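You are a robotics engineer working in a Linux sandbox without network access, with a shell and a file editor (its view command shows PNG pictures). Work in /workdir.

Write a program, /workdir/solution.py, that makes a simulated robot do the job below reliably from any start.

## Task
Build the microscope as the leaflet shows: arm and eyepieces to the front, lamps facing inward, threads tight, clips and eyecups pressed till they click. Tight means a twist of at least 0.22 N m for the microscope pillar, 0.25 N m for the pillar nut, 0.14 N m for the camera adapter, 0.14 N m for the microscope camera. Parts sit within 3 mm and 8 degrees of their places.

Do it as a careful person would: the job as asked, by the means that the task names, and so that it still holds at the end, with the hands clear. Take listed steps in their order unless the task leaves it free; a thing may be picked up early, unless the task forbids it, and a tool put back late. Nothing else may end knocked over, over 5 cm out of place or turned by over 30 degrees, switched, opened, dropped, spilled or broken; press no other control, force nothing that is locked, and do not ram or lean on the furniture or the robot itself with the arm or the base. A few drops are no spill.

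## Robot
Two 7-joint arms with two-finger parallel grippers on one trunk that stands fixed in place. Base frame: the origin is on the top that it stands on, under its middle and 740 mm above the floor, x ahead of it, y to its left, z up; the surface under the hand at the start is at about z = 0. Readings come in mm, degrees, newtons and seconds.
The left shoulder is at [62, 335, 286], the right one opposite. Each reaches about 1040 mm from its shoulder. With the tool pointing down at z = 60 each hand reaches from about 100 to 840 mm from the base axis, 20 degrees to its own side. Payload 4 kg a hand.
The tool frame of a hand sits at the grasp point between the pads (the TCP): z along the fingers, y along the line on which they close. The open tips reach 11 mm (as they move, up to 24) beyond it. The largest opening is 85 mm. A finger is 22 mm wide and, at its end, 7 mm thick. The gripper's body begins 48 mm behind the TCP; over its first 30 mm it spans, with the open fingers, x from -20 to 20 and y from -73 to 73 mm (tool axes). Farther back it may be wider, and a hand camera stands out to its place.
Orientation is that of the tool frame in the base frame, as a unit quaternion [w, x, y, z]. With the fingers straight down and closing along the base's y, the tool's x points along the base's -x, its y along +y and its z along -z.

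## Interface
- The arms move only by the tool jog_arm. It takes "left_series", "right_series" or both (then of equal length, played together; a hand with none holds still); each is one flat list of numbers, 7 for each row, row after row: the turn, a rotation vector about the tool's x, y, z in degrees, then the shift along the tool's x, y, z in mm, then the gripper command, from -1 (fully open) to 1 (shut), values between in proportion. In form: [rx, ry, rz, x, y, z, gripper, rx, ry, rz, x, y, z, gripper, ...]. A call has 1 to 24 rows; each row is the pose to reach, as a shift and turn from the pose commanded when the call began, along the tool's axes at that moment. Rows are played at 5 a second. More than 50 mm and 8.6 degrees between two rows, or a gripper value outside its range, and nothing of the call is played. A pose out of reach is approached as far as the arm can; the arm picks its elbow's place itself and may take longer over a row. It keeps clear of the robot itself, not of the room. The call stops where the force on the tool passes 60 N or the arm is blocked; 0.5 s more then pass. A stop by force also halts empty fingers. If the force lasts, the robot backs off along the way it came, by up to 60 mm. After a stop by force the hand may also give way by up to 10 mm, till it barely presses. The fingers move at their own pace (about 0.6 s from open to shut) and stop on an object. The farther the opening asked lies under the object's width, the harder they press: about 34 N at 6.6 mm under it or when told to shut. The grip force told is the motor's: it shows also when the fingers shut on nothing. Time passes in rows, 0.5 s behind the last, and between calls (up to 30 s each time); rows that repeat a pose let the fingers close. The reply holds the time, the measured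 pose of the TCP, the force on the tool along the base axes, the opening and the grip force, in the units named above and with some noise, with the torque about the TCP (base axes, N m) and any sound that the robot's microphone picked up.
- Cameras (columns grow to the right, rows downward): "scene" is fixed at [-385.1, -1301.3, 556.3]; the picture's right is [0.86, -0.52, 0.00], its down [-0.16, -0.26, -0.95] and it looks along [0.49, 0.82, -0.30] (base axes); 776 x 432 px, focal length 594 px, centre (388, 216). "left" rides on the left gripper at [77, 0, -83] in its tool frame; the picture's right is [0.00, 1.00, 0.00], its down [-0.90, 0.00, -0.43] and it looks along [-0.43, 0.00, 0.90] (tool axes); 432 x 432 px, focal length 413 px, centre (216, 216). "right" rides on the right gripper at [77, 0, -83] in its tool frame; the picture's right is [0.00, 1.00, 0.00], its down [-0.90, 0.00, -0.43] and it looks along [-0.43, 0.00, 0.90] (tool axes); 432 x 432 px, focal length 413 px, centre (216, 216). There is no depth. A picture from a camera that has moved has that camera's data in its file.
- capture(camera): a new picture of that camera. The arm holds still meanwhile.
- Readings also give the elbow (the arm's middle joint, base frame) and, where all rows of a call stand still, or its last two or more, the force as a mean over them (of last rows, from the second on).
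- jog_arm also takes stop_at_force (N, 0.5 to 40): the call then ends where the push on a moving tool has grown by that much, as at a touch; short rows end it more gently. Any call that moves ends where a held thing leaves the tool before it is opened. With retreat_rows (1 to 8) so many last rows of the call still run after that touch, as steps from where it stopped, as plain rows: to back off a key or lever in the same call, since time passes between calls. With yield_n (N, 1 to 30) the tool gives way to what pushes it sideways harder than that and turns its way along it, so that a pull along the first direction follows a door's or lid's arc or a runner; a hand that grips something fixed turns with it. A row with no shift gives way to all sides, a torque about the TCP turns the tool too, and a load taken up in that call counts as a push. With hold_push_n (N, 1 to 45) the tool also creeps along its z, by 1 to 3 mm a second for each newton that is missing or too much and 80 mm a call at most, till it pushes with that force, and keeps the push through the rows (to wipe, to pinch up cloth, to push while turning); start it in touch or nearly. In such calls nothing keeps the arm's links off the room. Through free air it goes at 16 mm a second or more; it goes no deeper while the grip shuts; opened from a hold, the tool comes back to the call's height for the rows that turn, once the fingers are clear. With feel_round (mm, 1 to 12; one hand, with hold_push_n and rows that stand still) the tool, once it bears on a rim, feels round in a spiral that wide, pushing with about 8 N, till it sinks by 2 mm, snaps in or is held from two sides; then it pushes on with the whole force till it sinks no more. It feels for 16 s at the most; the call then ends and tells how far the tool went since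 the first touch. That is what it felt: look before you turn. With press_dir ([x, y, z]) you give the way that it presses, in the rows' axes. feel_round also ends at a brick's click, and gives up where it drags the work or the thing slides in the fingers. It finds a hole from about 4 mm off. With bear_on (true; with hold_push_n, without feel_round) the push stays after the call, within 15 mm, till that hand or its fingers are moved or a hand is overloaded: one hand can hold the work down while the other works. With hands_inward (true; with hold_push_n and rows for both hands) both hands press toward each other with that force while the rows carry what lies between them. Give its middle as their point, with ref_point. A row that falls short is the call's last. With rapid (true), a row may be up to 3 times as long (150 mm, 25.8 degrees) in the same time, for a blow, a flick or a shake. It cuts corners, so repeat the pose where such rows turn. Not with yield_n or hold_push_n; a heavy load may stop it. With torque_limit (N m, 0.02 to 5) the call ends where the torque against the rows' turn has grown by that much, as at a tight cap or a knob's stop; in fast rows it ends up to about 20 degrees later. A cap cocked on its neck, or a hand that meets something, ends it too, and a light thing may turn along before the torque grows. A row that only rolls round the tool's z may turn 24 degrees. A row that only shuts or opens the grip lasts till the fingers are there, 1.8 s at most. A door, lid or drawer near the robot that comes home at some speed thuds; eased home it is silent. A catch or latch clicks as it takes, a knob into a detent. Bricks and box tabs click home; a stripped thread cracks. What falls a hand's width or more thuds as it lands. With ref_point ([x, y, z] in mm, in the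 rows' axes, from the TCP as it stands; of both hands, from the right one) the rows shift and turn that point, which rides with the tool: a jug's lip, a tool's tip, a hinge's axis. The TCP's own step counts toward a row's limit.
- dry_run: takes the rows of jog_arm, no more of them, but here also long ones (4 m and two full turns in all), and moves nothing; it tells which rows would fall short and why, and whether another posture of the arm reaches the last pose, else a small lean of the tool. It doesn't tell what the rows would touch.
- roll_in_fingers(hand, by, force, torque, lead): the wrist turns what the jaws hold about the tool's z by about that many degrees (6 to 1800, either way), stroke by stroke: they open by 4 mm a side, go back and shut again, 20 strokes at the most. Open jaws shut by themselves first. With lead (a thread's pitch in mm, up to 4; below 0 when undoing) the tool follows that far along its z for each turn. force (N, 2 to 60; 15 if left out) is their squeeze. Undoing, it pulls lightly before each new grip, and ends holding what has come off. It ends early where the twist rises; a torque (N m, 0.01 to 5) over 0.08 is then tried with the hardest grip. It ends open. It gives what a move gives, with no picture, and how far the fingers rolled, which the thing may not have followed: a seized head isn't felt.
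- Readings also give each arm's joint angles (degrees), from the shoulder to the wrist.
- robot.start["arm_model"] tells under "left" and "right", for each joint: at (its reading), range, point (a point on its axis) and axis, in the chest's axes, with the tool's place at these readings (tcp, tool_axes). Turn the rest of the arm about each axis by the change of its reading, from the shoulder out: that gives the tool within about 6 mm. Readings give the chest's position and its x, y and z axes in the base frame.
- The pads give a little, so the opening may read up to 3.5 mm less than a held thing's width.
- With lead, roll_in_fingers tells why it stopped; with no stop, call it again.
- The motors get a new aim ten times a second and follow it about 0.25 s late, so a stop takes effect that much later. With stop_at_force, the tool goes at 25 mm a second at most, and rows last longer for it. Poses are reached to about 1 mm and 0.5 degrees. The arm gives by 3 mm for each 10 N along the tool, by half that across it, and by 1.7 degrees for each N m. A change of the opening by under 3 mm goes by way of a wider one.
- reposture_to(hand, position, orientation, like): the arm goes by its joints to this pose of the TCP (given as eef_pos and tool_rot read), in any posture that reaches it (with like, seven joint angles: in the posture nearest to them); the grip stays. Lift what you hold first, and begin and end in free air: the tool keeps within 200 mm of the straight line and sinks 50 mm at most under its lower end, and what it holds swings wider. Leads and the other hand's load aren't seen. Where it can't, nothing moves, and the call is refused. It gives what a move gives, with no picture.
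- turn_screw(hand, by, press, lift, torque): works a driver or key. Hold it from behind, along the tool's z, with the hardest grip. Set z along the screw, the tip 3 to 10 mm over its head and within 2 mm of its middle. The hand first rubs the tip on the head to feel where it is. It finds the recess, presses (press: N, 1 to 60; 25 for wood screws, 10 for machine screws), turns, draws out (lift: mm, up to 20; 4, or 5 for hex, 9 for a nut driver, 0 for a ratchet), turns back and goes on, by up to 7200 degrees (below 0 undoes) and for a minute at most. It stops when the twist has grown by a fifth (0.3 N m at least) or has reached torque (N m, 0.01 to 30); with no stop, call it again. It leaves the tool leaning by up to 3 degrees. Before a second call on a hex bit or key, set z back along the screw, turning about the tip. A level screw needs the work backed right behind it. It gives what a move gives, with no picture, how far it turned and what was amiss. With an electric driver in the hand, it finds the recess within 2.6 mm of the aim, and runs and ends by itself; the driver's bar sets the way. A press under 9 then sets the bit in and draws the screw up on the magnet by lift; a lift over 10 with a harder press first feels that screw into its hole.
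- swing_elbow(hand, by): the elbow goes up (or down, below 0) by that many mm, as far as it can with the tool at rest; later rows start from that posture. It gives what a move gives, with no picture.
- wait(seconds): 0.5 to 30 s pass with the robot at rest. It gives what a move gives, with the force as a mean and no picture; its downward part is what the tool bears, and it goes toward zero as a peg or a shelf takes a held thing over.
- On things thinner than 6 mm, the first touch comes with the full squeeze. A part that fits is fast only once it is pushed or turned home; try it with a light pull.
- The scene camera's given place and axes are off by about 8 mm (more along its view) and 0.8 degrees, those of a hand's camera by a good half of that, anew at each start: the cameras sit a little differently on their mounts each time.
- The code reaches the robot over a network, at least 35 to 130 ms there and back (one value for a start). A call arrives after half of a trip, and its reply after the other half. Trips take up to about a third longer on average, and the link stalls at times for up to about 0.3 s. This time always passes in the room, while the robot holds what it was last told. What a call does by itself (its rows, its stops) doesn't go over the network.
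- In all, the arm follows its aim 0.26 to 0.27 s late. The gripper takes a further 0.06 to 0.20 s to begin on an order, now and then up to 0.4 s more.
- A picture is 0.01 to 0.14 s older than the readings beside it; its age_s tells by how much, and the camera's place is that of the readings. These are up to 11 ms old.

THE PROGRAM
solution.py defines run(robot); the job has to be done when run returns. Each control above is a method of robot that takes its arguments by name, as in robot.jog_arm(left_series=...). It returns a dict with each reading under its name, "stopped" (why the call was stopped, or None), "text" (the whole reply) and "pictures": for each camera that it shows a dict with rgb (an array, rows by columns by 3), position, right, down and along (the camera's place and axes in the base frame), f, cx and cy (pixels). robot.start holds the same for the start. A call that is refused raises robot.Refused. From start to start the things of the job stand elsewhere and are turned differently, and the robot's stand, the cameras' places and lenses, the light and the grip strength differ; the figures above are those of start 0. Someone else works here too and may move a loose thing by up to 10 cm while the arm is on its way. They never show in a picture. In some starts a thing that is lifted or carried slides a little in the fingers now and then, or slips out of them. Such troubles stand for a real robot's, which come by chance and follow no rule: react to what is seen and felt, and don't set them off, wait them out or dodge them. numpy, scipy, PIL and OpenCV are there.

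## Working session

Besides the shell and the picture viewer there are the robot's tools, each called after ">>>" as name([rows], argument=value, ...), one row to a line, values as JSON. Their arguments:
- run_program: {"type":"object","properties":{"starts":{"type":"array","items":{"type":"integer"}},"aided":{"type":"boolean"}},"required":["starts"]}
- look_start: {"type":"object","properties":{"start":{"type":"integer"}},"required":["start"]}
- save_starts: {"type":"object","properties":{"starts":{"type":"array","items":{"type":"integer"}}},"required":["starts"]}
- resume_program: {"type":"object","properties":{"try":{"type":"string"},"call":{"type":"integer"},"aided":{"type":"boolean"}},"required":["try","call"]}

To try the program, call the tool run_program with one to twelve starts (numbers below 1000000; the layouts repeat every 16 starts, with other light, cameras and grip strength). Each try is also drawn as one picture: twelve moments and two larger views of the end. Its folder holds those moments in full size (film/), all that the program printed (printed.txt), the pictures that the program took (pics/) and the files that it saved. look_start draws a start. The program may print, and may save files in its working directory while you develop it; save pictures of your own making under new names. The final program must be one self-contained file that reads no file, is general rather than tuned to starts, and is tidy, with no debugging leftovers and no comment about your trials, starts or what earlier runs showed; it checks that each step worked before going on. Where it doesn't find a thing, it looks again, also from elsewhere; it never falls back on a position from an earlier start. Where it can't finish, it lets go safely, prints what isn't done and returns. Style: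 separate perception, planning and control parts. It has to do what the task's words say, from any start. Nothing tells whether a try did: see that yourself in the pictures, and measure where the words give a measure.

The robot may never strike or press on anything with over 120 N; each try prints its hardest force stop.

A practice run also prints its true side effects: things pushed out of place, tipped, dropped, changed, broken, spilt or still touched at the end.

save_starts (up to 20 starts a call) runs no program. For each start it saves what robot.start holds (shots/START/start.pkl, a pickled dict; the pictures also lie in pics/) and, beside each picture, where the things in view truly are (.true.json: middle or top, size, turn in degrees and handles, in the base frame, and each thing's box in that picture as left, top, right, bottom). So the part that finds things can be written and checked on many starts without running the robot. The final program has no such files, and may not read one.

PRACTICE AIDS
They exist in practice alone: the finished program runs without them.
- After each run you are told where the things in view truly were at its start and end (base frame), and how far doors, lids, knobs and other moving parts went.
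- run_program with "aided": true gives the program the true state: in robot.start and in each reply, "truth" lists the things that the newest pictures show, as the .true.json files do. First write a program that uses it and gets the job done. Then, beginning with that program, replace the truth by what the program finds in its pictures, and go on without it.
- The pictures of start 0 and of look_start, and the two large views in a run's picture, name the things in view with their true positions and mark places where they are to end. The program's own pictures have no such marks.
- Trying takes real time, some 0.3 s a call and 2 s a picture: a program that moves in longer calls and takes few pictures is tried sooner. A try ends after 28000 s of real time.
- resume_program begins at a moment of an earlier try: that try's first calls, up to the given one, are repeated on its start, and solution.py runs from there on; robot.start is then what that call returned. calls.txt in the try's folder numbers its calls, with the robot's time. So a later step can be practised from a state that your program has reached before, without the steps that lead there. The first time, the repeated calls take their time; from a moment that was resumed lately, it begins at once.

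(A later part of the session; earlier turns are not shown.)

```bash
cd /workdir; cat src/50_planning.py
```

```text
# ======================================================================
# Planning
# ======================================================================

HANGING = turn('x', 180)


class Linkage:
    """What an arm reaches with its elbow up.  A posture is six numbers: the bearing,
    distance and height of the wrist from the shoulder, the tool's lean (two) and its roll."""

    NEAREST, FARTHEST = 252, 729

    def __init__(self, start, side):
        model = start['arm_model'][side]
        points, axes = np.array(model['point']), np.array(model['axis'])
        self.shoulder = np.r_[points[0, :2], points[1, 2]] + start['chest position']
        self.upper = abs((points[3] - points[1]) @ axes[2])
        self.fore = abs((points[5] - points[3]) @ axes[4])
        self.tool = abs((model['tcp'] - points[5]) @ axes[6])
        self.signs = np.sign(axes[0, 2]) * np.array([1, 0, -1, 0, -1, 0, -1]) + [0, 1, 0, 1, 0, 1, 0]

    def wrist(self, pose):
        return pose[..., :3, 3] - self.tool * pose[..., :3, 2]

    def posture(self, pose):
        x, y, z = self.wrist(pose) - self.shoulder
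        bearing = heading((x, y))
        local = turn('z', -bearing) @ pose
        lean = unit(np.array([local[1, 2], -local[0, 2]])) * angle_between(local[:3, 2], -UP)
        roll = -heading((from_twist(np.r_[0, 0, 0, -lean, 0]) @ local)[:3, 0])
        return np.r_[bearing, np.hypot(x, y), z, lean, roll]

    def pose(self, posture):
        bearing, distance, height, *lean, roll = posture
        return (shift(*self.shoulder) @ turn('z', bearing) @ shift(distance, 0, height)
                @ from_twist([0, 0, 0, *lean, 0]) @ HANGING @ turn('z', roll) @ shift(z=self.tool))

    def within_reach(self, posture):
        """The posture with the wrist drawn in or pushed out as far as it must be."""
        limits = np.sqrt(np.maximum(np.square([self.NEAREST, self.FARTHEST]) - posture[2] ** 2, 0))
        return np.r_[posture[0], np.clip(posture[1], *limits), posture[2:]]

    def joints(self, poses):
        """The joint angles (times the signs, as the arm reads them); NaN where the wrist is out of reach."""
        x, y, z = (self.wrist(poses) - self.shoulder).T
        span = np.sqrt(x * x + y * y + z * z)
        span = np.where((self.NEAREST - 3 < span) & (span < self.FARTHEST + 3), span, np.nan)
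        elbow = np.arccos((span ** 2 - self.upper ** 2 - self.fore ** 2) / (2 * self.upper * self.fore))
        lift = np.arccos(z / span) - np.arctan2(self.fore * np.sin(elbow), self.upper + self.fore * np.cos(elbow))
        bearing = np.arctan2(y, x)
        xs, ys, zs = poses[..., 0, :3].T, poses[..., 1, :3].T, poses[..., 2, :3].T
        outward, across = xs * np.cos(bearing) + ys * np.sin(bearing), ys * np.cos(bearing) - xs * np.sin(bearing)
        cos, sin = np.cos(lift + elbow), np.sin(lift + elbow)
        under, along = outward * cos - zs * sin, outward * sin + zs * cos
        twist, bend = np.arctan2(across[2], under[2]), np.arccos(np.clip(along[2], -1, 1))
        roll, flip = np.arctan2(-along[1], along[0]), np.abs(twist) > np.radians(110)
        angles = [bearing, lift, 0 * lift, elbow, twist + np.pi * flip, np.where(flip, -bend, bend), roll + np.pi * flip]
        return wrap(np.degrees(angles))

    def elbow(self, joints):
        return self.shoulder + apply(turn('z', joints[0]) @ turn('y', joints[1]), [0, 0, self.upper])

    def strain(self, poses):
        """How awkward poses are; infinite where the arm doesn't reach them."""
        bearing, _, _, elbow, twist, bend, roll = self.joints(poses)
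        reached = (abs(bearing) < 150) & (abs(bend) < 112) & (abs(roll) < 160) & (abs(wrap(twist + roll)) < 165)
        cost = (ramp(elbow, 40, 15) + ramp(elbow, 132, 143) + ramp(abs(roll), 45, 120) + ramp(bend, 25, 0) / 2
                + ramp(abs(bend), 95, 112) + ramp(abs(twist), 30, 100) + ramp(abs(bearing), 90, 140))
        return np.where(reached, cost, np.inf)


def ramp(value, start, end):
    """A cost that is 0 up to the start, and has grown to 1 at the end."""
    return np.maximum((value - start) / (end - start), 0) ** 2


class Room:
    """The things that a hand must keep clear of, as a cloud of points above the desk.
    With some slack, the hand may brush them by that much."""

    FAR = 30.0

    def __init__(self, clouds, slack=0.0):
        self.points, self.slack = np.vstack(clouds).astype(np.float32), slack
        self.high = self.points[self.points[:, 2] > 170]

    def around(self, pose, radius=330):
        """The part of the room that matters for work at a pose."""
        close = np.linalg.norm(self.points[:, :2] - pose[:2, 3], axis=1) < radius
        return Room([self.points[close], self.high], self.slack)

    def clearance(self, pose, boxes, desk=True):
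        """The least distance from some boxes, which ride on a pose, to the things and to the desk."""
        middles, halves = boxes.mean(2), np.ptp(boxes, axis=2) / 2
        local = (self.points - pose[:3, 3].astype(np.float32)) @ pose[:3, :3].astype(np.float32)
        low, high = boxes[..., 0].min(0) - self.FAR, boxes[..., 1].max(0) + self.FAR
        for axis in (1, 0, 2):
            local = local[(local[:, axis] > low[axis]) & (local[:, axis] < high[axis])]
        result = self.FAR
        if len(local):
            outside = np.abs(local[:, None] - middles) - halves
            distance = np.sqrt(np.square(np.maximum(outside, 0)).sum(2).min()) + min(outside.max(2).min(), 0)
            result = min(result, distance + self.slack)
        if desk:
            result = min(result, (pose[2, 3] + middles @ pose[2, :3] - halves @ np.abs(pose[2, :3])).min())
        return result

    def blocks_sight(self, eye, target):
        """Whether things stand in the line from a camera to a target."""
        way = unit(eye - target)
        along = (self.points - target) @ way
        return ((along > 70) & (np.square(self.points - target).sum(1) - along ** 2 < 15 ** 2)).any()

    def arm_clearance(self, linkage, pose):
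        """The least distance from the links between the gripper and the elbow."""
        joints = linkage.joints(pose)
        if np.isnan(joints[1]):
            return -np.inf
        chain = [apply(pose, [0, 0, -220]), linkage.wrist(pose), linkage.elbow(joints)]
        result = min(chain[0][2], chain[1][2])
        for a, b in zip(chain, chain[1:]):
            share = np.clip((self.high - a) @ (b - a) / ((b - a) @ (b - a)), 0, 1)
            result = np.linalg.norm(self.high - a - share[:, None] * (b - a), axis=1).min(initial=result)
        return result - 55


def arm_cloud(linkage, pose):
    """Points round the links of an arm that holds its tool at a pose."""
    chain = [linkage.shoulder, linkage.elbow(linkage.joints(pose)), linkage.wrist(pose), pose[:3, 3]]
    spine = np.vstack([np.linspace(a, b, 12) for a, b in zip(chain, chain[1:])])
    return (spine[:, None] + 75 * unit(np.array(list(itertools.product((-1, 0, 1), repeat=3)), float))).reshape(-1, 3)


def swept_back(boxes, distance):
    """The room that some boxes take as they come in along their z."""
    boxes = boxes.copy()
    boxes[:, 2, 0] -= distance
    return boxes


def load_box(mesh, pose):
    """The bounds of a held part in the tool frame."""
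    points = apply(pose, mesh.cloud)
    return np.c_[points.min(0), points.max(0)][None]


def camera_pose(target, distance, azimuth, slant):
    """A camera that looks down at a target from one side."""
    return shift(*target) @ turn('z', azimuth) @ turn('y', slant) @ shift(z=distance) @ HANGING @ turn('z', 90)


STAND_OFF = 80.0      # a hand looks at a part from this far back, and comes in from there
TILTS = (0, 15, -15, 25, -25, 35, -35, 45, -45, 55, -55, 70, -70, 90, -90)
SIDES = ('left', 'right')


@dataclass(eq=False)
class Grasp:
    """The fingers on a part, tilted from the axis of a grip; a shallow grasp suits a part that lies on its side.
    The pose is the tool's, in the part's frame."""
    grip: Grip
    azimuth: float
    tilt: float
    shallow: bool = False

    def __post_init__(self):
        grip = self.grip
        sin, cos = np.sin(np.radians(abs(self.tilt))), np.cos(np.radians(self.tilt))
        self.depth = max(22 * cos - 11 * max(1 - abs(self.tilt) / 40, 0), 8)
        if self.shallow:
            self.depth = min(self.depth, grip.width / 2 + grip.room - 2)
        corner, slope = 22 * cos - self.depth, sin / max(cos, 1e-6)
        lowest = grip.floor - max(corner - grip.shoulder, 0) * slope
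        start = lowest + max(corner, 0) * slope
        self.length = min(grip.top - start, 38 / max(cos, 1e-6), 22 / max(sin, 1e-6))
        frame = turn(*grip.turned) @ shift(grip.centre) @ turn('z', self.azimuth)
        self.contact = apply(frame, [0, 0, start + self.length / 2])
        tip = shift(np.sign(self.tilt) * (corner - 11 * cos), 0, lowest + 11 * sin) @ turn('y', self.tilt) @ HANGING
        self.pose = frame @ tip @ shift(z=-fingertip_reach(grip.width))

    def opening(self, gape=10):
        return min(self.grip.width + gape, 85)

    def fits(self, own):
        """Whether the fingers hold the part, and the hand comes in clear of the rest of it."""
        return (self.length > 2.5 and own.clearance(self.pose, hand_boxes(self.grip.width), desk=False) > -1.5
                and own.clearance(self.pose, swept_back(hand_boxes(self.opening()), STAND_OFF), desk=False) > 0.4)


@lru_cache(maxsize=4)
def possible_grasps(kind, grips):
    """The grasps that some grips allow on a kind of part."""
    own, families, drawbacks = Room([MESHES[kind].cloud]), [], []
    for (rank, grip), tilt, shallow in itertools.product(enumerate(grips), TILTS, (False, True)):
        if shallow and (abs(tilt) < 30 or Grasp(grip, 0, tilt).depth == Grasp(grip, 0, tilt, True).depth):
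            continue
        grasps = [Grasp(grip, azimuth, tilt, shallow) for azimuth in grip.azimuths]
        for family in [[grasp] for grasp in grasps] if SYMMETRY[kind] == 360 else [grasps]:
            if family[0].fits(own):
                families.append(family)
                drawbacks.append(min(rank, 2) * 0.75 + 2 * ramp(family[0].length, min(grip.top - grip.floor, 10), 2.5))
    return GraspSet(kind, families, drawbacks)


class GraspSet:
    """Families of grasps on a kind of part.  Those of one family differ by a turn after which
    the part looks the same, so that it may be taken with one and left with another."""

    def __init__(self, kind, families, drawbacks):
        self.kind, self.drawbacks = kind, np.array(drawbacks)
        self.grasps = [grasp for family in families for grasp in family]
        self.bounds = np.cumsum([0, *map(len, families)])
        self.poses = np.array([grasp.pose for grasp in self.grasps])
        self.levers = np.array([(MESHES[kind].mass_centre - grasp.contact) / max(grasp.length, 8) for grasp in self.grasps])
        boxes = {family[0].grip: hand_boxes(family[0].grip.width) for family in families}
        boxes = np.array([boxes[grasp.grip] for grasp in self.grasps])
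        self.middles, self.halves = boxes.mean(3), np.ptp(boxes, axis=3) / 2

    def heights(self, tools):
        """How high each box of the hand is, for the tool's pose in each grasp."""
        rows = tools[:, None, 2]
        return rows[..., 3] + (self.middles * rows[..., :3] - self.halves * np.abs(rows[..., :3])).sum(2)


@dataclass(eq=False)
class Station:
    """A part's pose where it is taken or left, the way by which it leaves or comes, the height of
    the surface under it, and the cost of using that place.  A thread is worked along its axis.
    The sweep is how far the hand is to turn the part there, clockwise."""
    pose: np.ndarray
    way: np.ndarray
    floor: float = 0.0
    fee: float = 0.0
    threaded: bool = False
    part: Part = None
    sweep: float = 0.0

    def swept(self, tool, share=1.0):
        return self.pose @ turn('z', -share * self.sweep) @ inverse(self.pose) @ tool


def station_of(part):
    return Station(part.pose, 40 * UP, min(part.cloud[:, 2].min(), 20), part=part)


@dataclass
class Berth:
    """A hand at a station: its grasp, and how wide the fingers may open there."""
    station: Station
    grasp: Grasp
    opening: float

    @property
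    def tool(self):
        return self.station.pose @ self.grasp.pose

    def distance_from(self, body):
        return Room([body.cloud]).clearance(self.tool, swept_back(hand_boxes(self.opening), STAND_OFF), desk=False)


@dataclass
class Transfer:
    """How a hand takes a part and where it leaves it."""
    side: str
    start: Berth
    end: Berth
    cost: float

    @property
    def goal(self):
        return self.end.tool @ inverse(self.start.grasp.pose)


class Site:
    """What each grasp costs at a station, for each hand.  The costs are guessed
    from the arms' reach, and checked against the things round about on demand."""

    GUESS = 0.7

    def __init__(self, planner, grasps, station, rooms):
        self.planner, self.grasps, self.station, self.rooms = planner, grasps, station, rooms
        self.tools = tools = station.pose @ grasps.poses
        heights = grasps.heights(tools) - station.floor
        lean = np.degrees(np.arccos(np.clip(-tools[:, :3, 2] @ unit(station.way), -1, 1)))
        torque = (np.cross(grasps.levers @ station.pose[:3, :3].T, WEIGHTS[grasps.kind] * UP) * tools[:, :3, 1]).sum(1)
        shared = self.GUESS + lean / 60 + 2 * ramp(np.abs(torque) / (0.27 * planner.strength), 0.2, 0.9)
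        usable = (heights[:, :4].min(1) > 0.5) & (heights[:, 4:].min(1) > 2.5) & (lean < (1 if station.threaded else 100))
        self.costs = np.full((len(SIDES), len(tools)), np.inf)
        for costs, side in zip(self.costs, SIDES):
            strains = [planner.linkages[side].strain(poses) for poses in self.stages(tools[usable])]
            costs[usable] = shared[usable] + np.max(strains, axis=0)
        for side, tool, penalty in planner.shunned:
            alike = (tools[:, :3, :3] * tool[:3, :3]).sum((1, 2)) > 2.85
            self.costs[SIDES.index(side), alike & (np.linalg.norm(tools[:, :3, 3] - tool[:3, 3], axis=1) < 12)] += penalty
        self.openings = np.zeros(self.costs.shape)
        self.table = np.minimum.reduceat(self.costs, grasps.bounds[:-1], axis=1)

    def stages(self, tool):
        return tool, tool @ shift(z=-STAND_OFF), self.station.swept(shift(*self.station.way) @ tool)

    @cached_property
    def surroundings(self):
        return [self.rooms[side].around(self.station.pose) for side in SIDES]

    def berth(self, hand, family):
        """The best berth of a family, after as many checks as it takes to know it."""
        first, last = self.grasps.bounds[family:family + 2]
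        while True:
            best = first + self.costs[hand, first:last].argmin()
            self.table[hand, family] = self.costs[hand, best]
            if self.openings[hand, best] or self.costs[hand, best] == np.inf:
                return Berth(self.station, self.grasps.grasps[best], self.openings[hand, best])
            cost, self.openings[hand, best] = self.check(hand, self.grasps.grasps[best], self.tools[best])
            self.costs[hand, best] += cost - self.GUESS

    def check(self, hand, grasp, tool):
        """The cost of the tight spots as the hand comes in open and moves the part along its way, and the opening."""
        room, station, way, shut = self.surroundings[hand], self.station, self.station.way, hand_boxes(grasp.grip.width)
        for gape, cost in ((10, 0.0), (6, 1.0), (3.5, 3.0)):
            opened = hand_boxes(grasp.opening(gape))
            tips = room.clearance(tool, np.vstack([swept_back(opened[:4], STAND_OFF), shut[:2]]))
            rest = room.clearance(tool, swept_back(opened[4:], STAND_OFF)) if tips > -3 else -9
            if not -3.5 < min(tips - 0.5, rest - 2.5) <= 0:
                break
        for share in np.linspace(0, 1, int(np.linalg.norm(way) // 30 + abs(station.sweep) // 8) + 2)[1:]:
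            moved = station.swept(shift(*way * share) @ tool, share)
            rest = min(rest, room.clearance(moved, shut[2:])) if rest > 2.5 else 0
        linkage = self.planner.linkages[SIDES[hand]]
        links = min(room.arm_clearance(linkage, pose) for pose in self.stages(tool)) if rest > 2.5 and tips > 0.5 else 0
        cost += 2 * ramp(rest, 16, 2.5) + ramp(tips, 6, 0) / 2 + ramp(links, 60, 10)
        return cost if links > 10 else np.inf, grasp.opening(gape)


def cheapest_chain(sources, stops, targets, drawbacks):
    """The cost and the legs of the best way from a source to a target, by up to three stops, as the
    sites' tables have it.  A leg holds the site it starts from, the one it ends at, a hand and a family."""
    ends, best = stops + targets, (np.inf, [])
    tables, fees = np.array([site.table.ravel() for site in ends]), np.array([site.station.fee for site in ends])
    leaving, chains = np.array([site.table.ravel() + site.station.fee for site in sources]), [[] for _ in sources]
    for starts in [sources, *[stops] * 3 * bool(stops)]:
        origins = leaving.argmin(0)
        arriving = leaving.min(0) + np.tile(drawbacks, len(SIDES)) + tables
        costs = arriving.min(1) + fees
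        chains = [chains[origins[column]] + [(starts[origins[column]], end, *divmod(column, len(drawbacks)))]
                  for end, column in zip(ends, arriving.argmin(1))]
        last = len(stops) + costs[len(stops):].argmin()
        best = min(best, (costs[last], chains[last]), key=lambda entry: entry[0])
        leaving = (costs[:, None] + tables)[:len(stops)]
        if leaving.min(initial=np.inf) + tables[len(stops):].min() >= best[0]:
            break
    return best


class Planner:
    """Chooses grasps, and places to look from."""

    DEAREST = 32.0

    def __init__(self, linkages, mounts):
        self.linkages, self.mounts = linkages, mounts
        self.strength = 17.0
        self.shunned = []       # a hand, a pose of its tool that has given trouble, and the cost of trying it again

    def transfer(self, kind, source, stops, targets, rooms):
        """The first transfer on the best way for a part from a source to one of the targets,
        if need be by stops where it is put down and taken anew."""
        grasps = possible_grasps(kind, GRIPS[kind])
        sources, stops, targets = ([Site(self, grasps, station, rooms) for station in stations]
                                   for stations in ([source], stops, targets))
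        while targets:
            cost, legs = cheapest_chain(sources, stops, targets, grasps.drawbacks)
            if cost > self.DEAREST:
                break
            visits = [(site, hand, family) for *sites, hand, family in legs for site in sites]
            if all(self.confirms(*visit) for visit in [visits[0], *visits[:0:-1]]):
                start, end, hand, family = legs[0]
                return Transfer(SIDES[hand], start.berth(hand, family), end.berth(hand, family), cost)
        return None

    @staticmethod
    def confirms(site, hand, family):
        guess = site.table[hand, family]
        site.berth(hand, family)
        return site.table[hand, family] <= guess

    def delivery(self, kind, side, grasp, stations, rooms):
        """The best berth at one of some stations for a hand that has its grasp already, or None."""
        hand, grasps = SIDES.index(side), GraspSet(kind, [[grasp]], [0])
        sites = [Site(self, grasps, station, rooms) for station in stations]
        while sites:
            site = min(sites, key=lambda site: site.table[hand, 0] + site.station.fee)
            if site.table[hand, 0] == np.inf:
                break
            if self.confirms(site, hand, 0):
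                return site.berth(hand, 0)
        return None

    def hold(self, station, grips, rooms):
        """The best way to take hold of a part that stays where it is."""
        site = Site(self, possible_grasps(station.part.kind, grips), station, rooms)
        while True:
            costs = site.table + site.grasps.drawbacks
            hand, family = np.unravel_index(costs.argmin(), costs.shape)
            if costs.min() > self.DEAREST:
                return None
            if self.confirms(site, hand, family):
                return Transfer(SIDES[hand], site.berth(hand, family), site.berth(hand, family), costs.min())

    def viewpoint(self, side, room, target, distance, slant, roll):
        """The cost and the tool's pose of a look at a target, as near to a roll of the wrist as may be."""
        linkage = self.linkages[side]
        azimuth = heading(target[:2] - linkage.shoulder[:2]) + roll
        variants = list(itertools.product((0, -20, 20, -45, 45, -70, 70), (1, 0.9, 1.15), (0, -15, 15, -35, 30)))
        cameras = np.array([camera_pose(target, distance * share, azimuth + extra, slant + more) for extra, share, more in variants])
        tools = cameras @ inverse(self.mounts[side])
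        costs = linkage.strain(tools) + np.abs(np.array(variants) - [0, 1, 0]) @ [1 / 100, 2, 1 / 20]
        best = np.inf, None
        for cost, camera, tool in sorted(zip(costs, cameras, tools), key=lambda option: option[0]):
            if cost >= min(best[0], 4):
                break
            if min(room.clearance(tool, hand_boxes(85)), room.arm_clearance(linkage, tool)) > 20:
                best = min(best, (cost + 2 * room.blocks_sight(camera[:3, 3], target), tool), key=lambda option: option[0])
        return best


class Router:
    """Finds a way for a hand, as poses, that passes over the things between a start and a goal."""

    def __init__(self, linkage, room, boxes, start, goal):
        self.linkage, self.room, self.boxes, self.start, self.goal = linkage, room, boxes, start, goal
        self.ends = [(pose[:3, 3], room.clearance(pose, boxes) - 2) for pose in (start, goal)]
        self.margin = None

    def find(self, loaded):
        first, last = self.linkage.posture(self.start), self.linkage.posture(self.goal)
        for self.margin in (25, 12, 5):
            way = loaded and self.margin > 20 and self.low_first(first, last) or self.along(first, last)
            for height in np.arange(max(self.start[2, 3], self.goal[2, 3]), 620, 45):
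                way = way or self.over(first, last, height)
            if way:
                return [self.start, *way[1:-1], self.goal]
        return None

    def low_first(self, first, last):
        """Low over the desk, where a part would not fall far, and up to a high goal only near it."""
        for rise, share in itertools.product((35, 70, 105), (0.8, 0.65, 0.5, 0.35)):
            if self.goal[2, 3] > self.start[2, 3] + rise + 60:
                near_goal = first + share * (last - first)
                corners = [np.r_[posture[:2], height, posture[3:]] for posture, height in
                           ((first, first[2] + rise), (near_goal, first[2] + rise), (near_goal, last[2]))]
                way = self.along(first, *corners, last)
                if way:
                    return way
        return None

    def over(self, first, last, height):
        """Up to a height, across at it, if need be with the arm drawn in or stretched, and down."""
        a, up = self.climb(first, height - self.start[2, 3])
        b, down = self.climb(last, height - self.goal[2, 3]) if up else (None, None)
        if down:
            for distance in (None, min(a[1], b[1]), max(a[1], b[1])):
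                bends = [np.r_[end[0], distance, end[2:]] for end in (a, b) if distance]
                across = self.along(a, *bends, b)
                if across:
                    return up + across + down[::-1]
        return None

    def climb(self, posture, rise):
        """The posture reached and the way up to it: straight, or after a step aside where things are close."""
        steps = [(0, 0), (0, 60), (9, 0), (-9, 0), (0, -60), (9, 60), (-9, 60)]
        for step in steps[:1 if self.margin > 20 else None]:
            aside = posture + np.r_[step, min(rise, 30), 0, 0, 0]
            top = posture + np.r_[step, rise, 0, 0, 0]
            way = self.along(posture, aside, top)
            if way:
                return top, way
        return None, None

    def along(self, *postures):
        """The poses on straight lines through some postures, or None if one isn't clear."""
        poses = []
        for a, b in zip(postures, postures[1:]):
            size = np.abs(b - a) * [0.017 * max(a[1], b[1]), 1, 1, 6, 6, 2]
            poses += [self.linkage.pose(self.linkage.within_reach(posture))
                      for posture in np.linspace(a, b, int(np.linalg.norm(size) // 20) + 2)]
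        return poses if all(map(self.clear, poses[::4] + poses)) else None

    def clear(self, pose):
        wanted = min(self.margin, *(room + 0.1 * np.linalg.norm(pose[:3, 3] - end) for end, room in self.ends))
        return self.room.clearance(pose, self.boxes) > wanted and self.room.arm_clearance(self.linkage, pose) > min(wanted, 10)
```

```bash
cd /workdir; cat src/60_control.py src/62_crew.py
```

```text
# ======================================================================
# Control
# ======================================================================

class Trouble(Exception):
    """Something didn't go as planned."""


class OutOfReach(Trouble):
    """No hand can get at a part."""


def paced(poses, stride, swing):
    """Poses along a path, one for each row, that start and end gently."""
    costs = [max(distance / stride, angle / swing) for distance, angle in map(gap, poses, poses[1:])]
    marks = np.r_[0, np.cumsum(costs)] + 1e-9 * np.arange(len(poses))
    count = int(np.ceil(marks[-1] + (1.2 if marks[-1] > 1 else 0)))
    paces = np.minimum(np.minimum(np.arange(count), np.arange(count)[::-1]) * 0.6 + 0.4, 1)
    places = np.interp(np.cumsum(paces) / paces.sum() * marks[-1], marks, np.arange(len(poses)))
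    return [between(poses[i], poses[i + 1], place - i) for place in places for i in [min(int(place), len(poses) - 2)]]


class Hand:
    """An arm with its gripper and its camera."""

    GIVE = np.array([0.15, 0.15, 0.3])      # mm for each N along the tool's axes

    def __init__(self, robot, readings, sounds, side):
        self.robot, self.readings, self.sounds, self.side = robot, readings, sounds, side
        self.linkage = Linkage(robot.start, side)
        self.mount = inverse(self.pose) @ View(robot.start['pictures'][side], side).told
        self.mount_error = np.eye(4)
        self.command = -1.0

    def read(self, name):
        return np.array(self.readings[f'{self.side}_{name}'], float)

    @property
    def pose(self):
        return make_pose(Rotation.from_quat(np.roll(self.read('tool_rot'), -1)).as_matrix(), self.read('eef_pos'))

    @property
    def width(self):
        return float(self.read('width'))

    @property
    def roll(self):
        return self.read('joint angles')[6] * self.linkage.signs[6]

    def deflection(self, force):
        """How far a force on the tool moves it."""
        axes = self.pose[:3, :3]
        return axes @ (self.GIVE * (force @ axes))

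    def call(self, control, **arguments):
        reply = getattr(self.robot, control)(**arguments)
        self.readings.update(reply)
        self.sounds += re.findall('snap|click|pop', str(reply.get('sound') or reply.get('heard') or ''))
        return reply

    def series(self, moves, commands=None):
        """The rows for some moves, with turns that go on past half a turn."""
        values, last = [], np.zeros(3)
        for move, command in zip(moves, commands or itertools.repeat(self.command)):
            offset, rotation = np.split(to_twist(move), 2)
            last = min(rotation, rotation - 360 * unit(rotation), key=lambda vector: np.linalg.norm(vector - last))
            values += [*last, *offset, command]
        return {f'{self.side}_series': [float(value) for value in values]}

    def play(self, poses, widths=None, **options):
        """Plays a row for each pose, with the fingers at some widths or as they were last aimed.
        Returns why the rows were stopped, or None."""
        origin = self.pose
        commands = [self.aim_fingers(width) for width in widths] if widths else [self.command] * len(poses)
        for first in range(0, len(poses), 23):
            chunk = slice(first, first + 23)
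            stopped = self.call('jog_arm', **self.series(inverse(origin) @ poses[chunk], commands[chunk]), **options)['stopped']
            if stopped:
                return stopped
            origin = poses[chunk][-1]
        return None

    def reaches(self, poses):
        """Whether the arm could go through some poses."""
        try:
            return 'fall short' not in self.robot.dry_run(**self.series(inverse(self.pose) @ poses))['text']
        except self.robot.Refused:
            return False

    def follow(self, poses, stride=46.0, **options):
        return self.play(paced(poses, stride, 8.0), **options)

    def glide(self, goal, stride=46.0, **options):
        return self.follow([self.pose, goal], stride, **options)

    def slide(self, vector, stride=46.0, **options):
        """Moves by a vector given in the base frame."""
        return self.glide(shift(*vector) @ self.pose, stride, **options)

    def twist(self, centre, degrees, pace, **options):
        """Turns clockwise about the upright line through a point."""
        shares = np.linspace(0, 1, int(np.ceil(abs(degrees) / pace)) + 1)[1:]
        return self.play([shift(*centre[:2]) @ turn('z', -degrees * share) @ shift(*-centre[:2]) @ self.pose
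                          for share in shares], **options)

    def press(self, direction, force):
        self.play([self.pose] * 4, hold_push_n=force, press_dir=(direction @ self.pose[:3, :3]).tolist())

    def rest(self):
        """Waits a moment, and returns the mean force on the tool."""
        self.call('wait', seconds=0.5)
        return self.read('mean force')

    def torque_about(self, centre):
        """The torque on the tool about the upright line through a point."""
        return np.cross(self.pose[:3, 3] - centre, self.read('ft_force'))[2] / 1000 + self.read('torque')[2]

    def settle(self, goal, tolerance=0.4):
        """Trims the pose till it is at the goal."""
        self.rest()
        for _ in range(3):
            distance, angle = gap(self.pose, goal)
            if distance < tolerance and angle < 0.3:
                break
            self.glide(goal)

    def aim_fingers(self, width):
        """Sets the opening that the fingers take during the next move."""
        self.command = float(np.clip(1 - width / 42.5, -1, 1))
        return self.command

    def set_opening(self, width):
        self.aim_fingers(width)
        self.play([self.pose] * 2)
        for _ in range(4):
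            before = self.width
            self.rest()
            if abs(self.width - before) < 0.7:
                break

    def look(self):
        for _ in range(4):
            before = self.pose
            self.rest()
            if gap(before, self.pose)[0] < 0.5:
                break
        picture = self.robot.capture(camera=self.side)['pictures'][self.side]
        fingers = Body(Mesh([block(*box, DARK) for box in finger_boxes(self.width)]), self.pose)
        return View(picture, self.side, self.mount_error, [fingers])

    def reposture(self, goal):
        rotation = np.roll(Rotation.from_matrix(goal[:3, :3]).as_quat(), 1)
        self.call('reposture_to', hand=self.side, position=goal[:3, 3].tolist(), orientation=rotation.tolist(),
                  like=(self.linkage.joints(goal) * self.linkage.signs).tolist())

    def raise_elbow(self):
        """Brings the elbow back up if it has swung aside."""
        joints = self.linkage.joints(self.pose)
        if np.linalg.norm(self.read('elbow') - self.linkage.elbow(joints)) > 60:
            self.call('swing_elbow', hand=self.side, by=300)


class Crew:
    """Both arms at the desk.  One moves and looks while the other waits out of its way."""

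    PARKS = {'left': (35, 330, 400, 0, 0, 0), 'right': (-80, 400, 380, 0, 0, 0)}

    # For the parts that show their places well: how far they may have shifted and turned,
    # and how many pixels of their outline it takes to tell.
    PLAY = {'base': (1.2, 0.4, 150), 'clip': (0.7, 6, 80), 'arm': (1.2, 2, 500), 'zoom': (1.0, 0, 250),
            'head': (1.2, 6, 500), 'camera': (0.7, 4, 150)}

    def __init__(self, robot):
        readings, self.refusal = dict(robot.start), robot.Refused
        self.sounds, self.offsets = [], itertools.cycle((40, -50, 90, 0))
        self.hands = {side: Hand(robot, readings, self.sounds, side) for side in self.PARKS}
        self.parks = {side: hand.linkage.pose(self.PARKS[side]) for side, hand in self.hands.items()}
        self.desk = Desk([hand.linkage.shoulder for hand in self.hands.values()])
        self.planner = Planner({side: hand.linkage for side, hand in self.hands.items()},
                               {side: hand.mount for side, hand in self.hands.items()})

    def other(self, hand):
        return self.hands['left' if hand.side == 'right' else 'right']

    def heard_last(self, *sounds):
        return bool(self.sounds) and self.sounds[-1] in sounds

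    def room(self, side, without=(), clutter=True, slack=0.0):
        """What an arm must keep clear of."""
        other = self.other(self.hands[side])
        return Room([arm_cloud(other.linkage, self.parks[other.side]), self.desk.back_wall(),
                     self.desk.clutter[:None if clutter else 0], *(body.cloud for body in self.desk.things(without))], slack)

    def rooms(self, without=(), clutter=True, slack=0.0):
        return {side: self.room(side, without, clutter, slack) for side in self.hands}

    def stops(self, part, wish, keep_off=(), held=False):
        """Stations on free places at which a part may be put down, as near to a wish as may be.
        For a part that is held already there are more turns, and as a last resort the way it was found."""
        rests = [part.mesh.toppled(np.array(side, float)) for side in STEADY_SIDES[part.kind]]
        fees = [2.5 if rest[2, 2] > 0.999 else 4.0 if SYMMETRY[part.kind] else 5.5 for rest in rests]
        stations = []
        for rest, fee in [*zip(rests, fees), *[(part.pose, 15.0)] * held]:
            points = apply(rest, part.mesh.cloud)
            rest = shift(*-apply(rest, part.mesh.middle)[:2], -points[:, 2].min()) @ rest
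            radius = np.linalg.norm(apply(rest, part.mesh.cloud)[:, :2 if fee < 15 else 3], axis=1).max()
            period = SYMMETRY[part.kind] if rest[2, 2] > 0.999 and not held else 360
            stations += [Station(shift(*place) @ turn('z', yaw) @ rest, 40 * UP, fee=fee + rank / 20)
                         for rank, place in enumerate(self.desk.places_near(wish, radius, keep_off))
                         for yaw in range(0, period, 45) or (0,)]
        return stations

    def route(self, hand, start, goal, boxes, without=(), loaded=False):
        """The poses of a clear way for a hand, or None."""
        routers = (Router(hand.linkage, self.room(hand.side, without, clutter), boxes, start, goal) for clutter in (True, False))
        return next(filter(None, (router.find(loaded) for router in routers)), None)

    def travel(self, hand, goal, load=None):
        """Takes a hand, with the bounds of its load, to a pose, over the things in between."""
        if goal is not self.parks[hand.side]:
            self.park(self.other(hand))
        boxes = hand_boxes(85) if load is None else np.vstack([hand_boxes(hand.width), load])
        for _ in range(2):
            route = self.route(hand, hand.pose, goal, boxes, loaded=load is not None)
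            if route is None:
                raise Trouble('there is no clear way for the arm')
            stopped = hand.follow(route)
            if stopped:
                raise Trouble(f'the {hand.side} arm was stopped: {stopped}')
            hand.raise_elbow()
            distance, angle = gap(hand.pose, goal)
            if distance < 8 and angle < 4:
                return
            log('short', hand.side, distance, angle, hand.read('joint angles'), hand.readings['text'][-300:])  #DEV
        self.planner.shunned.append((hand.side, goal @ shift(z=STAND_OFF), 3.0))
        raise Trouble(f'the {hand.side} arm fell short of its goal')

    def park(self, hand):
        if gap(hand.pose, self.parks[hand.side])[0] > 20:
            self.travel(hand, self.parks[hand.side])

    def get_ready(self):
        """Brings both arms to their waiting places with the elbows up, and notes how hard they grip."""
        for hand in self.hands.values():
            hand.slide((390 - hand.pose[2, 3]) * UP)
        forces = []
        for side in ('right', 'left'):
            hand = self.hands[side]
            try:
                hand.reposture(self.parks[side])
            except hand.robot.Refused:
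                self.park(hand)
            hand.set_opening(0)
            forces.append(float(hand.read('finger_force')))
            hand.aim_fingers(85)
        self.planner.strength = max(forces)
        log('strength', forces)  #DEV

    def look_at(self, target, distance, slant, roll, sides=None):
        """A view of a target in a list, which is empty if no arm can take it."""
        target = np.array(target, float)
        options = [(*self.planner.viewpoint(side, self.room(side), target, distance, slant, roll), side)
                   for side in sides or self.hands]
        cost, pose, side = min(options, key=lambda option: option[0])
        if cost > 3.5:
            log('no viewpoint', target, distance, slant, roll, cost)  #DEV
            return []
        self.hands[side].aim_fingers(85)
        try:
            self.travel(self.hands[side], pose)
        except Trouble as trouble:
            print(f'A look is left out: {trouble}.')
            return []
        return [self.hands[side].look()]

    def survey(self, offset=0):
        """Views of the whole desk, row by row, and of its front edge."""
        views = []
        for side, rows, edge in (('left', (290, 100, -90), [(50, -150)]),
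                                 ('right', (-850, -660, -470, -280), [(50, 150), (0, -560)])):
            for number, y in enumerate(rows):
                way = 1 if number % 2 else -1
                for x, slant, roll in [(130, 22, -45), (330, 10, 0), (530, 0, 45)][::-way]:
                    views += self.look_at((x + offset / 3, y - offset, 0), 470, slant, roll * way, [side])
            for x, y in edge:
                views += self.look_at((x, y + offset / 3, 0), 470, 0, offset / 2, [side])
        return views

    def calibrate(self, views):
        errors = calibrate(views, {side: hand.mount_error for side, hand in self.hands.items()})
        for side, hand in self.hands.items():
            hand.mount_error = errors[side]
            log('mount', side, to_twist(errors[side]))  #DEV

    def take_stock(self):
        """Finds the parts, and finds from close looks at the bare desk how the cameras sit."""
        views = self.survey()
        self.calibrate(views)
        self.desk.take_stock(views)
        log_parts(self.desk, views)  #DEV
        if self.desk.missing():
            views += self.survey(offset=80)
            self.calibrate(views)
            self.desk.take_stock(views)
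            log_parts(self.desk, views)  #DEV
        for side in ('right', 'left'):
            for place in self.bare_places(side)[:4]:
                close = [view for roll in (-70, 0, 70) for view in self.look_at(place, 190, 25.5, roll, [side])]
                views += close
                if len(close) == 3:
                    break
        self.calibrate(views)
        if 'base' not in self.desk.built:
            raise Trouble('the base is not to be seen')
        self.locate('base', views_of(self.desk.built['base'], views, count=8), loose=True)

    def bare_places(self, side):
        """Free places of the desk, first those that an arm reaches with ease."""
        shoulder = self.hands[side].linkage.shoulder
        places = [np.r_[place, 0] for radius in (90, 60) for place in sorted(
            self.desk.free_places(radius), key=lambda place: abs(np.linalg.norm(place - shoulder[:2]) - 450))]
        room = self.room(side)
        return list(itertools.islice((place for place in places if all(
            self.planner.viewpoint(side, room, place, 190, 25.5, roll)[0] < 1 for roll in (-70, 0, 70))), 4))

    def look_round(self, target, distance, rolls=(-70, 0, 70)):
        """Views of a target from several sides."""
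        views = [view for roll in rolls for view in self.look_at(target, distance, 20, roll)]
        if len(views) < 2:
            views += [view for roll in rolls for view in self.look_at(target, distance + 110, 10, roll)]
        return views

    def locate(self, name, views, loose=False):
        """Corrects the place of a built part from views, by way of the nearest part that shows it well;
        returns whether they showed it.  If the look is loose or the fit poor, it may have moved farther."""
        desk = self.desk
        while desk.built[name].kind not in self.PLAY:
            name = STEP_OF[name].onto
        part, others = desk.built[name], [other for other in desk.built.values() if other is not desk.built[name]]
        play, turning, length = self.PLAY[part.kind]

        def fits(mesh, scale, yaws):
            return [fit_pose(Body(mesh, part.pose @ turn('z', yaw * turning)), views, [scale * play] * 2 + [0, 0, 0, turning],
                             others, part.pose) for yaw in yaws if views]

        fit = max(fits(LANDMARKS[part.kind], 1, [0]), key=lambda fit: fit.support, default=Fit(part.pose, 0, 0))
        if loose or fit.support < 0.45:
            wider = max(fits(LANDMARKS[part.kind], 2, (0, -2.5, 2.5, -5, 5)), key=lambda fit: fit.support, default=fit)
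            fit = wider if wider.support > fit.support + 0.05 else fit
        log('locate', name, to_twist(inverse(part.pose) @ fit.pose), fit.support, round(fit.length), keep=views and (Body(LANDMARKS[part.kind], fit.pose), *views))  #DEV
        if fit.length > length and fit.support > 0.33:
            desk.move_built(name, fit.pose)
            return True
        if fit.length > length and name == 'base' and fits(part.mesh, 2, [0])[0].support < 0.33:
            desk.base_in_doubt = True
            raise Trouble('the base is not where it was')
        return False

    def find_base(self):
        """Looks for the base, and for what is built on it, round where it was."""
        desk, base = self.desk, self.desk.built['base']
        views = self.look_round(base.middle, 480)
        known = desk.things(desk.built.values())
        volume = Volume(views, base.middle[:2] - 260, base.middle[:2] + 260, known)
        guesses = [base.pose, *(pose for _, pose in volume.candidates('base', np.eye(4), True, 8))]
        fits = [fit_pose(Body(base.mesh, pose), views, [3, 3, 0, 0, 0, 2], known) for pose in guesses]
        best = max(fits, key=lambda fit: fit.support - gap(fit.pose, base.pose)[1] / 1000)
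        log('find base', to_twist(inverse(base.pose) @ best.pose), best.support)  #DEV
        if best.support > 0.35:
            desk.move_built('base', best.pose)
        desk.base_in_doubt = False
        self.locate('base', views, loose=True)
        top = list(desk.built)[-1]
        self.locate(top, self.look_round(desk.built[top].middle, 280, (-45, 45)), loose=True)

    def find_in_guide(self, step, seat, least=Desk.LIKELY):
        """A part that was lost near its seat and is in the guide there, or None."""
        desk = self.desk
        if not desk.lost or np.linalg.norm(desk.lost[-1][:2] - seat[:2, 3]) > 130:
            return None
        views = self.look_round(apply(seat, MESHES[step.kind].middle), 200 + MESHES[step.kind].radius)
        heights = np.arange(0, min(step.mouth, 24) + 1, 2.0)
        yaws = range(-30, 31, 15) if step.kind in ('clip', 'arm', 'head', 'camera') else (0,)
        part = max((examine(step.kind, seat @ shift(z=z) @ turn('z', yaw), views, desk.things(), 0.3)
                    for z in heights for yaw in yaws), key=lambda part: part.quality)
        offset = to_twist(inverse(seat) @ part.pose)
        log('in guide', offset, part.quality, keep=views and (part, *views))  #DEV
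        if part.quality < least or np.linalg.norm(offset[:2]) > 4:
            return None
        desk.parts.append(part)
        desk.lost.pop()
        return part

    def find_missing(self):
        """Looks for the missing parts: round where they were last, then all over the desk."""
        desk = self.desk
        while desk.lost:
            place = desk.lost.pop()
            if desk.missing():
                views = self.look_round(place * [1, 1, 0], 430)
                desk.review(views)
                desk.search_near(views, place, 220)
                log_parts(desk, views)  #DEV
        if desk.missing():
            views = self.survey(next(self.offsets))
            desk.review(views)
            desk.take_stock(views)
            desk.lost.clear()
            if desk.missing():
                desk.mistakes.clear()
            log_parts(desk, views)  #DEV

    def inspect(self, part):
        """Takes a close look at a part that lies askew or was poorly seen, and finds it anew."""
        views = self.look_round(part.middle, 200 + part.mesh.radius)
        if len(views) > 1:
            self.desk.forget(part)
            self.desk.search_near(views, part.middle, 40 + part.mesh.radius, [part])
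            log_parts(self.desk, views, part.kind)  #DEV
            if self.desk.missing()[part.kind]:
                self.desk.mistakes.append(part)
                raise Trouble(f'the {part.kind} is not where it seemed to be')
            self.desk.lost.pop()
            part = [other for other in self.desk.parts if other.kind == part.kind][-1]
        return part
```

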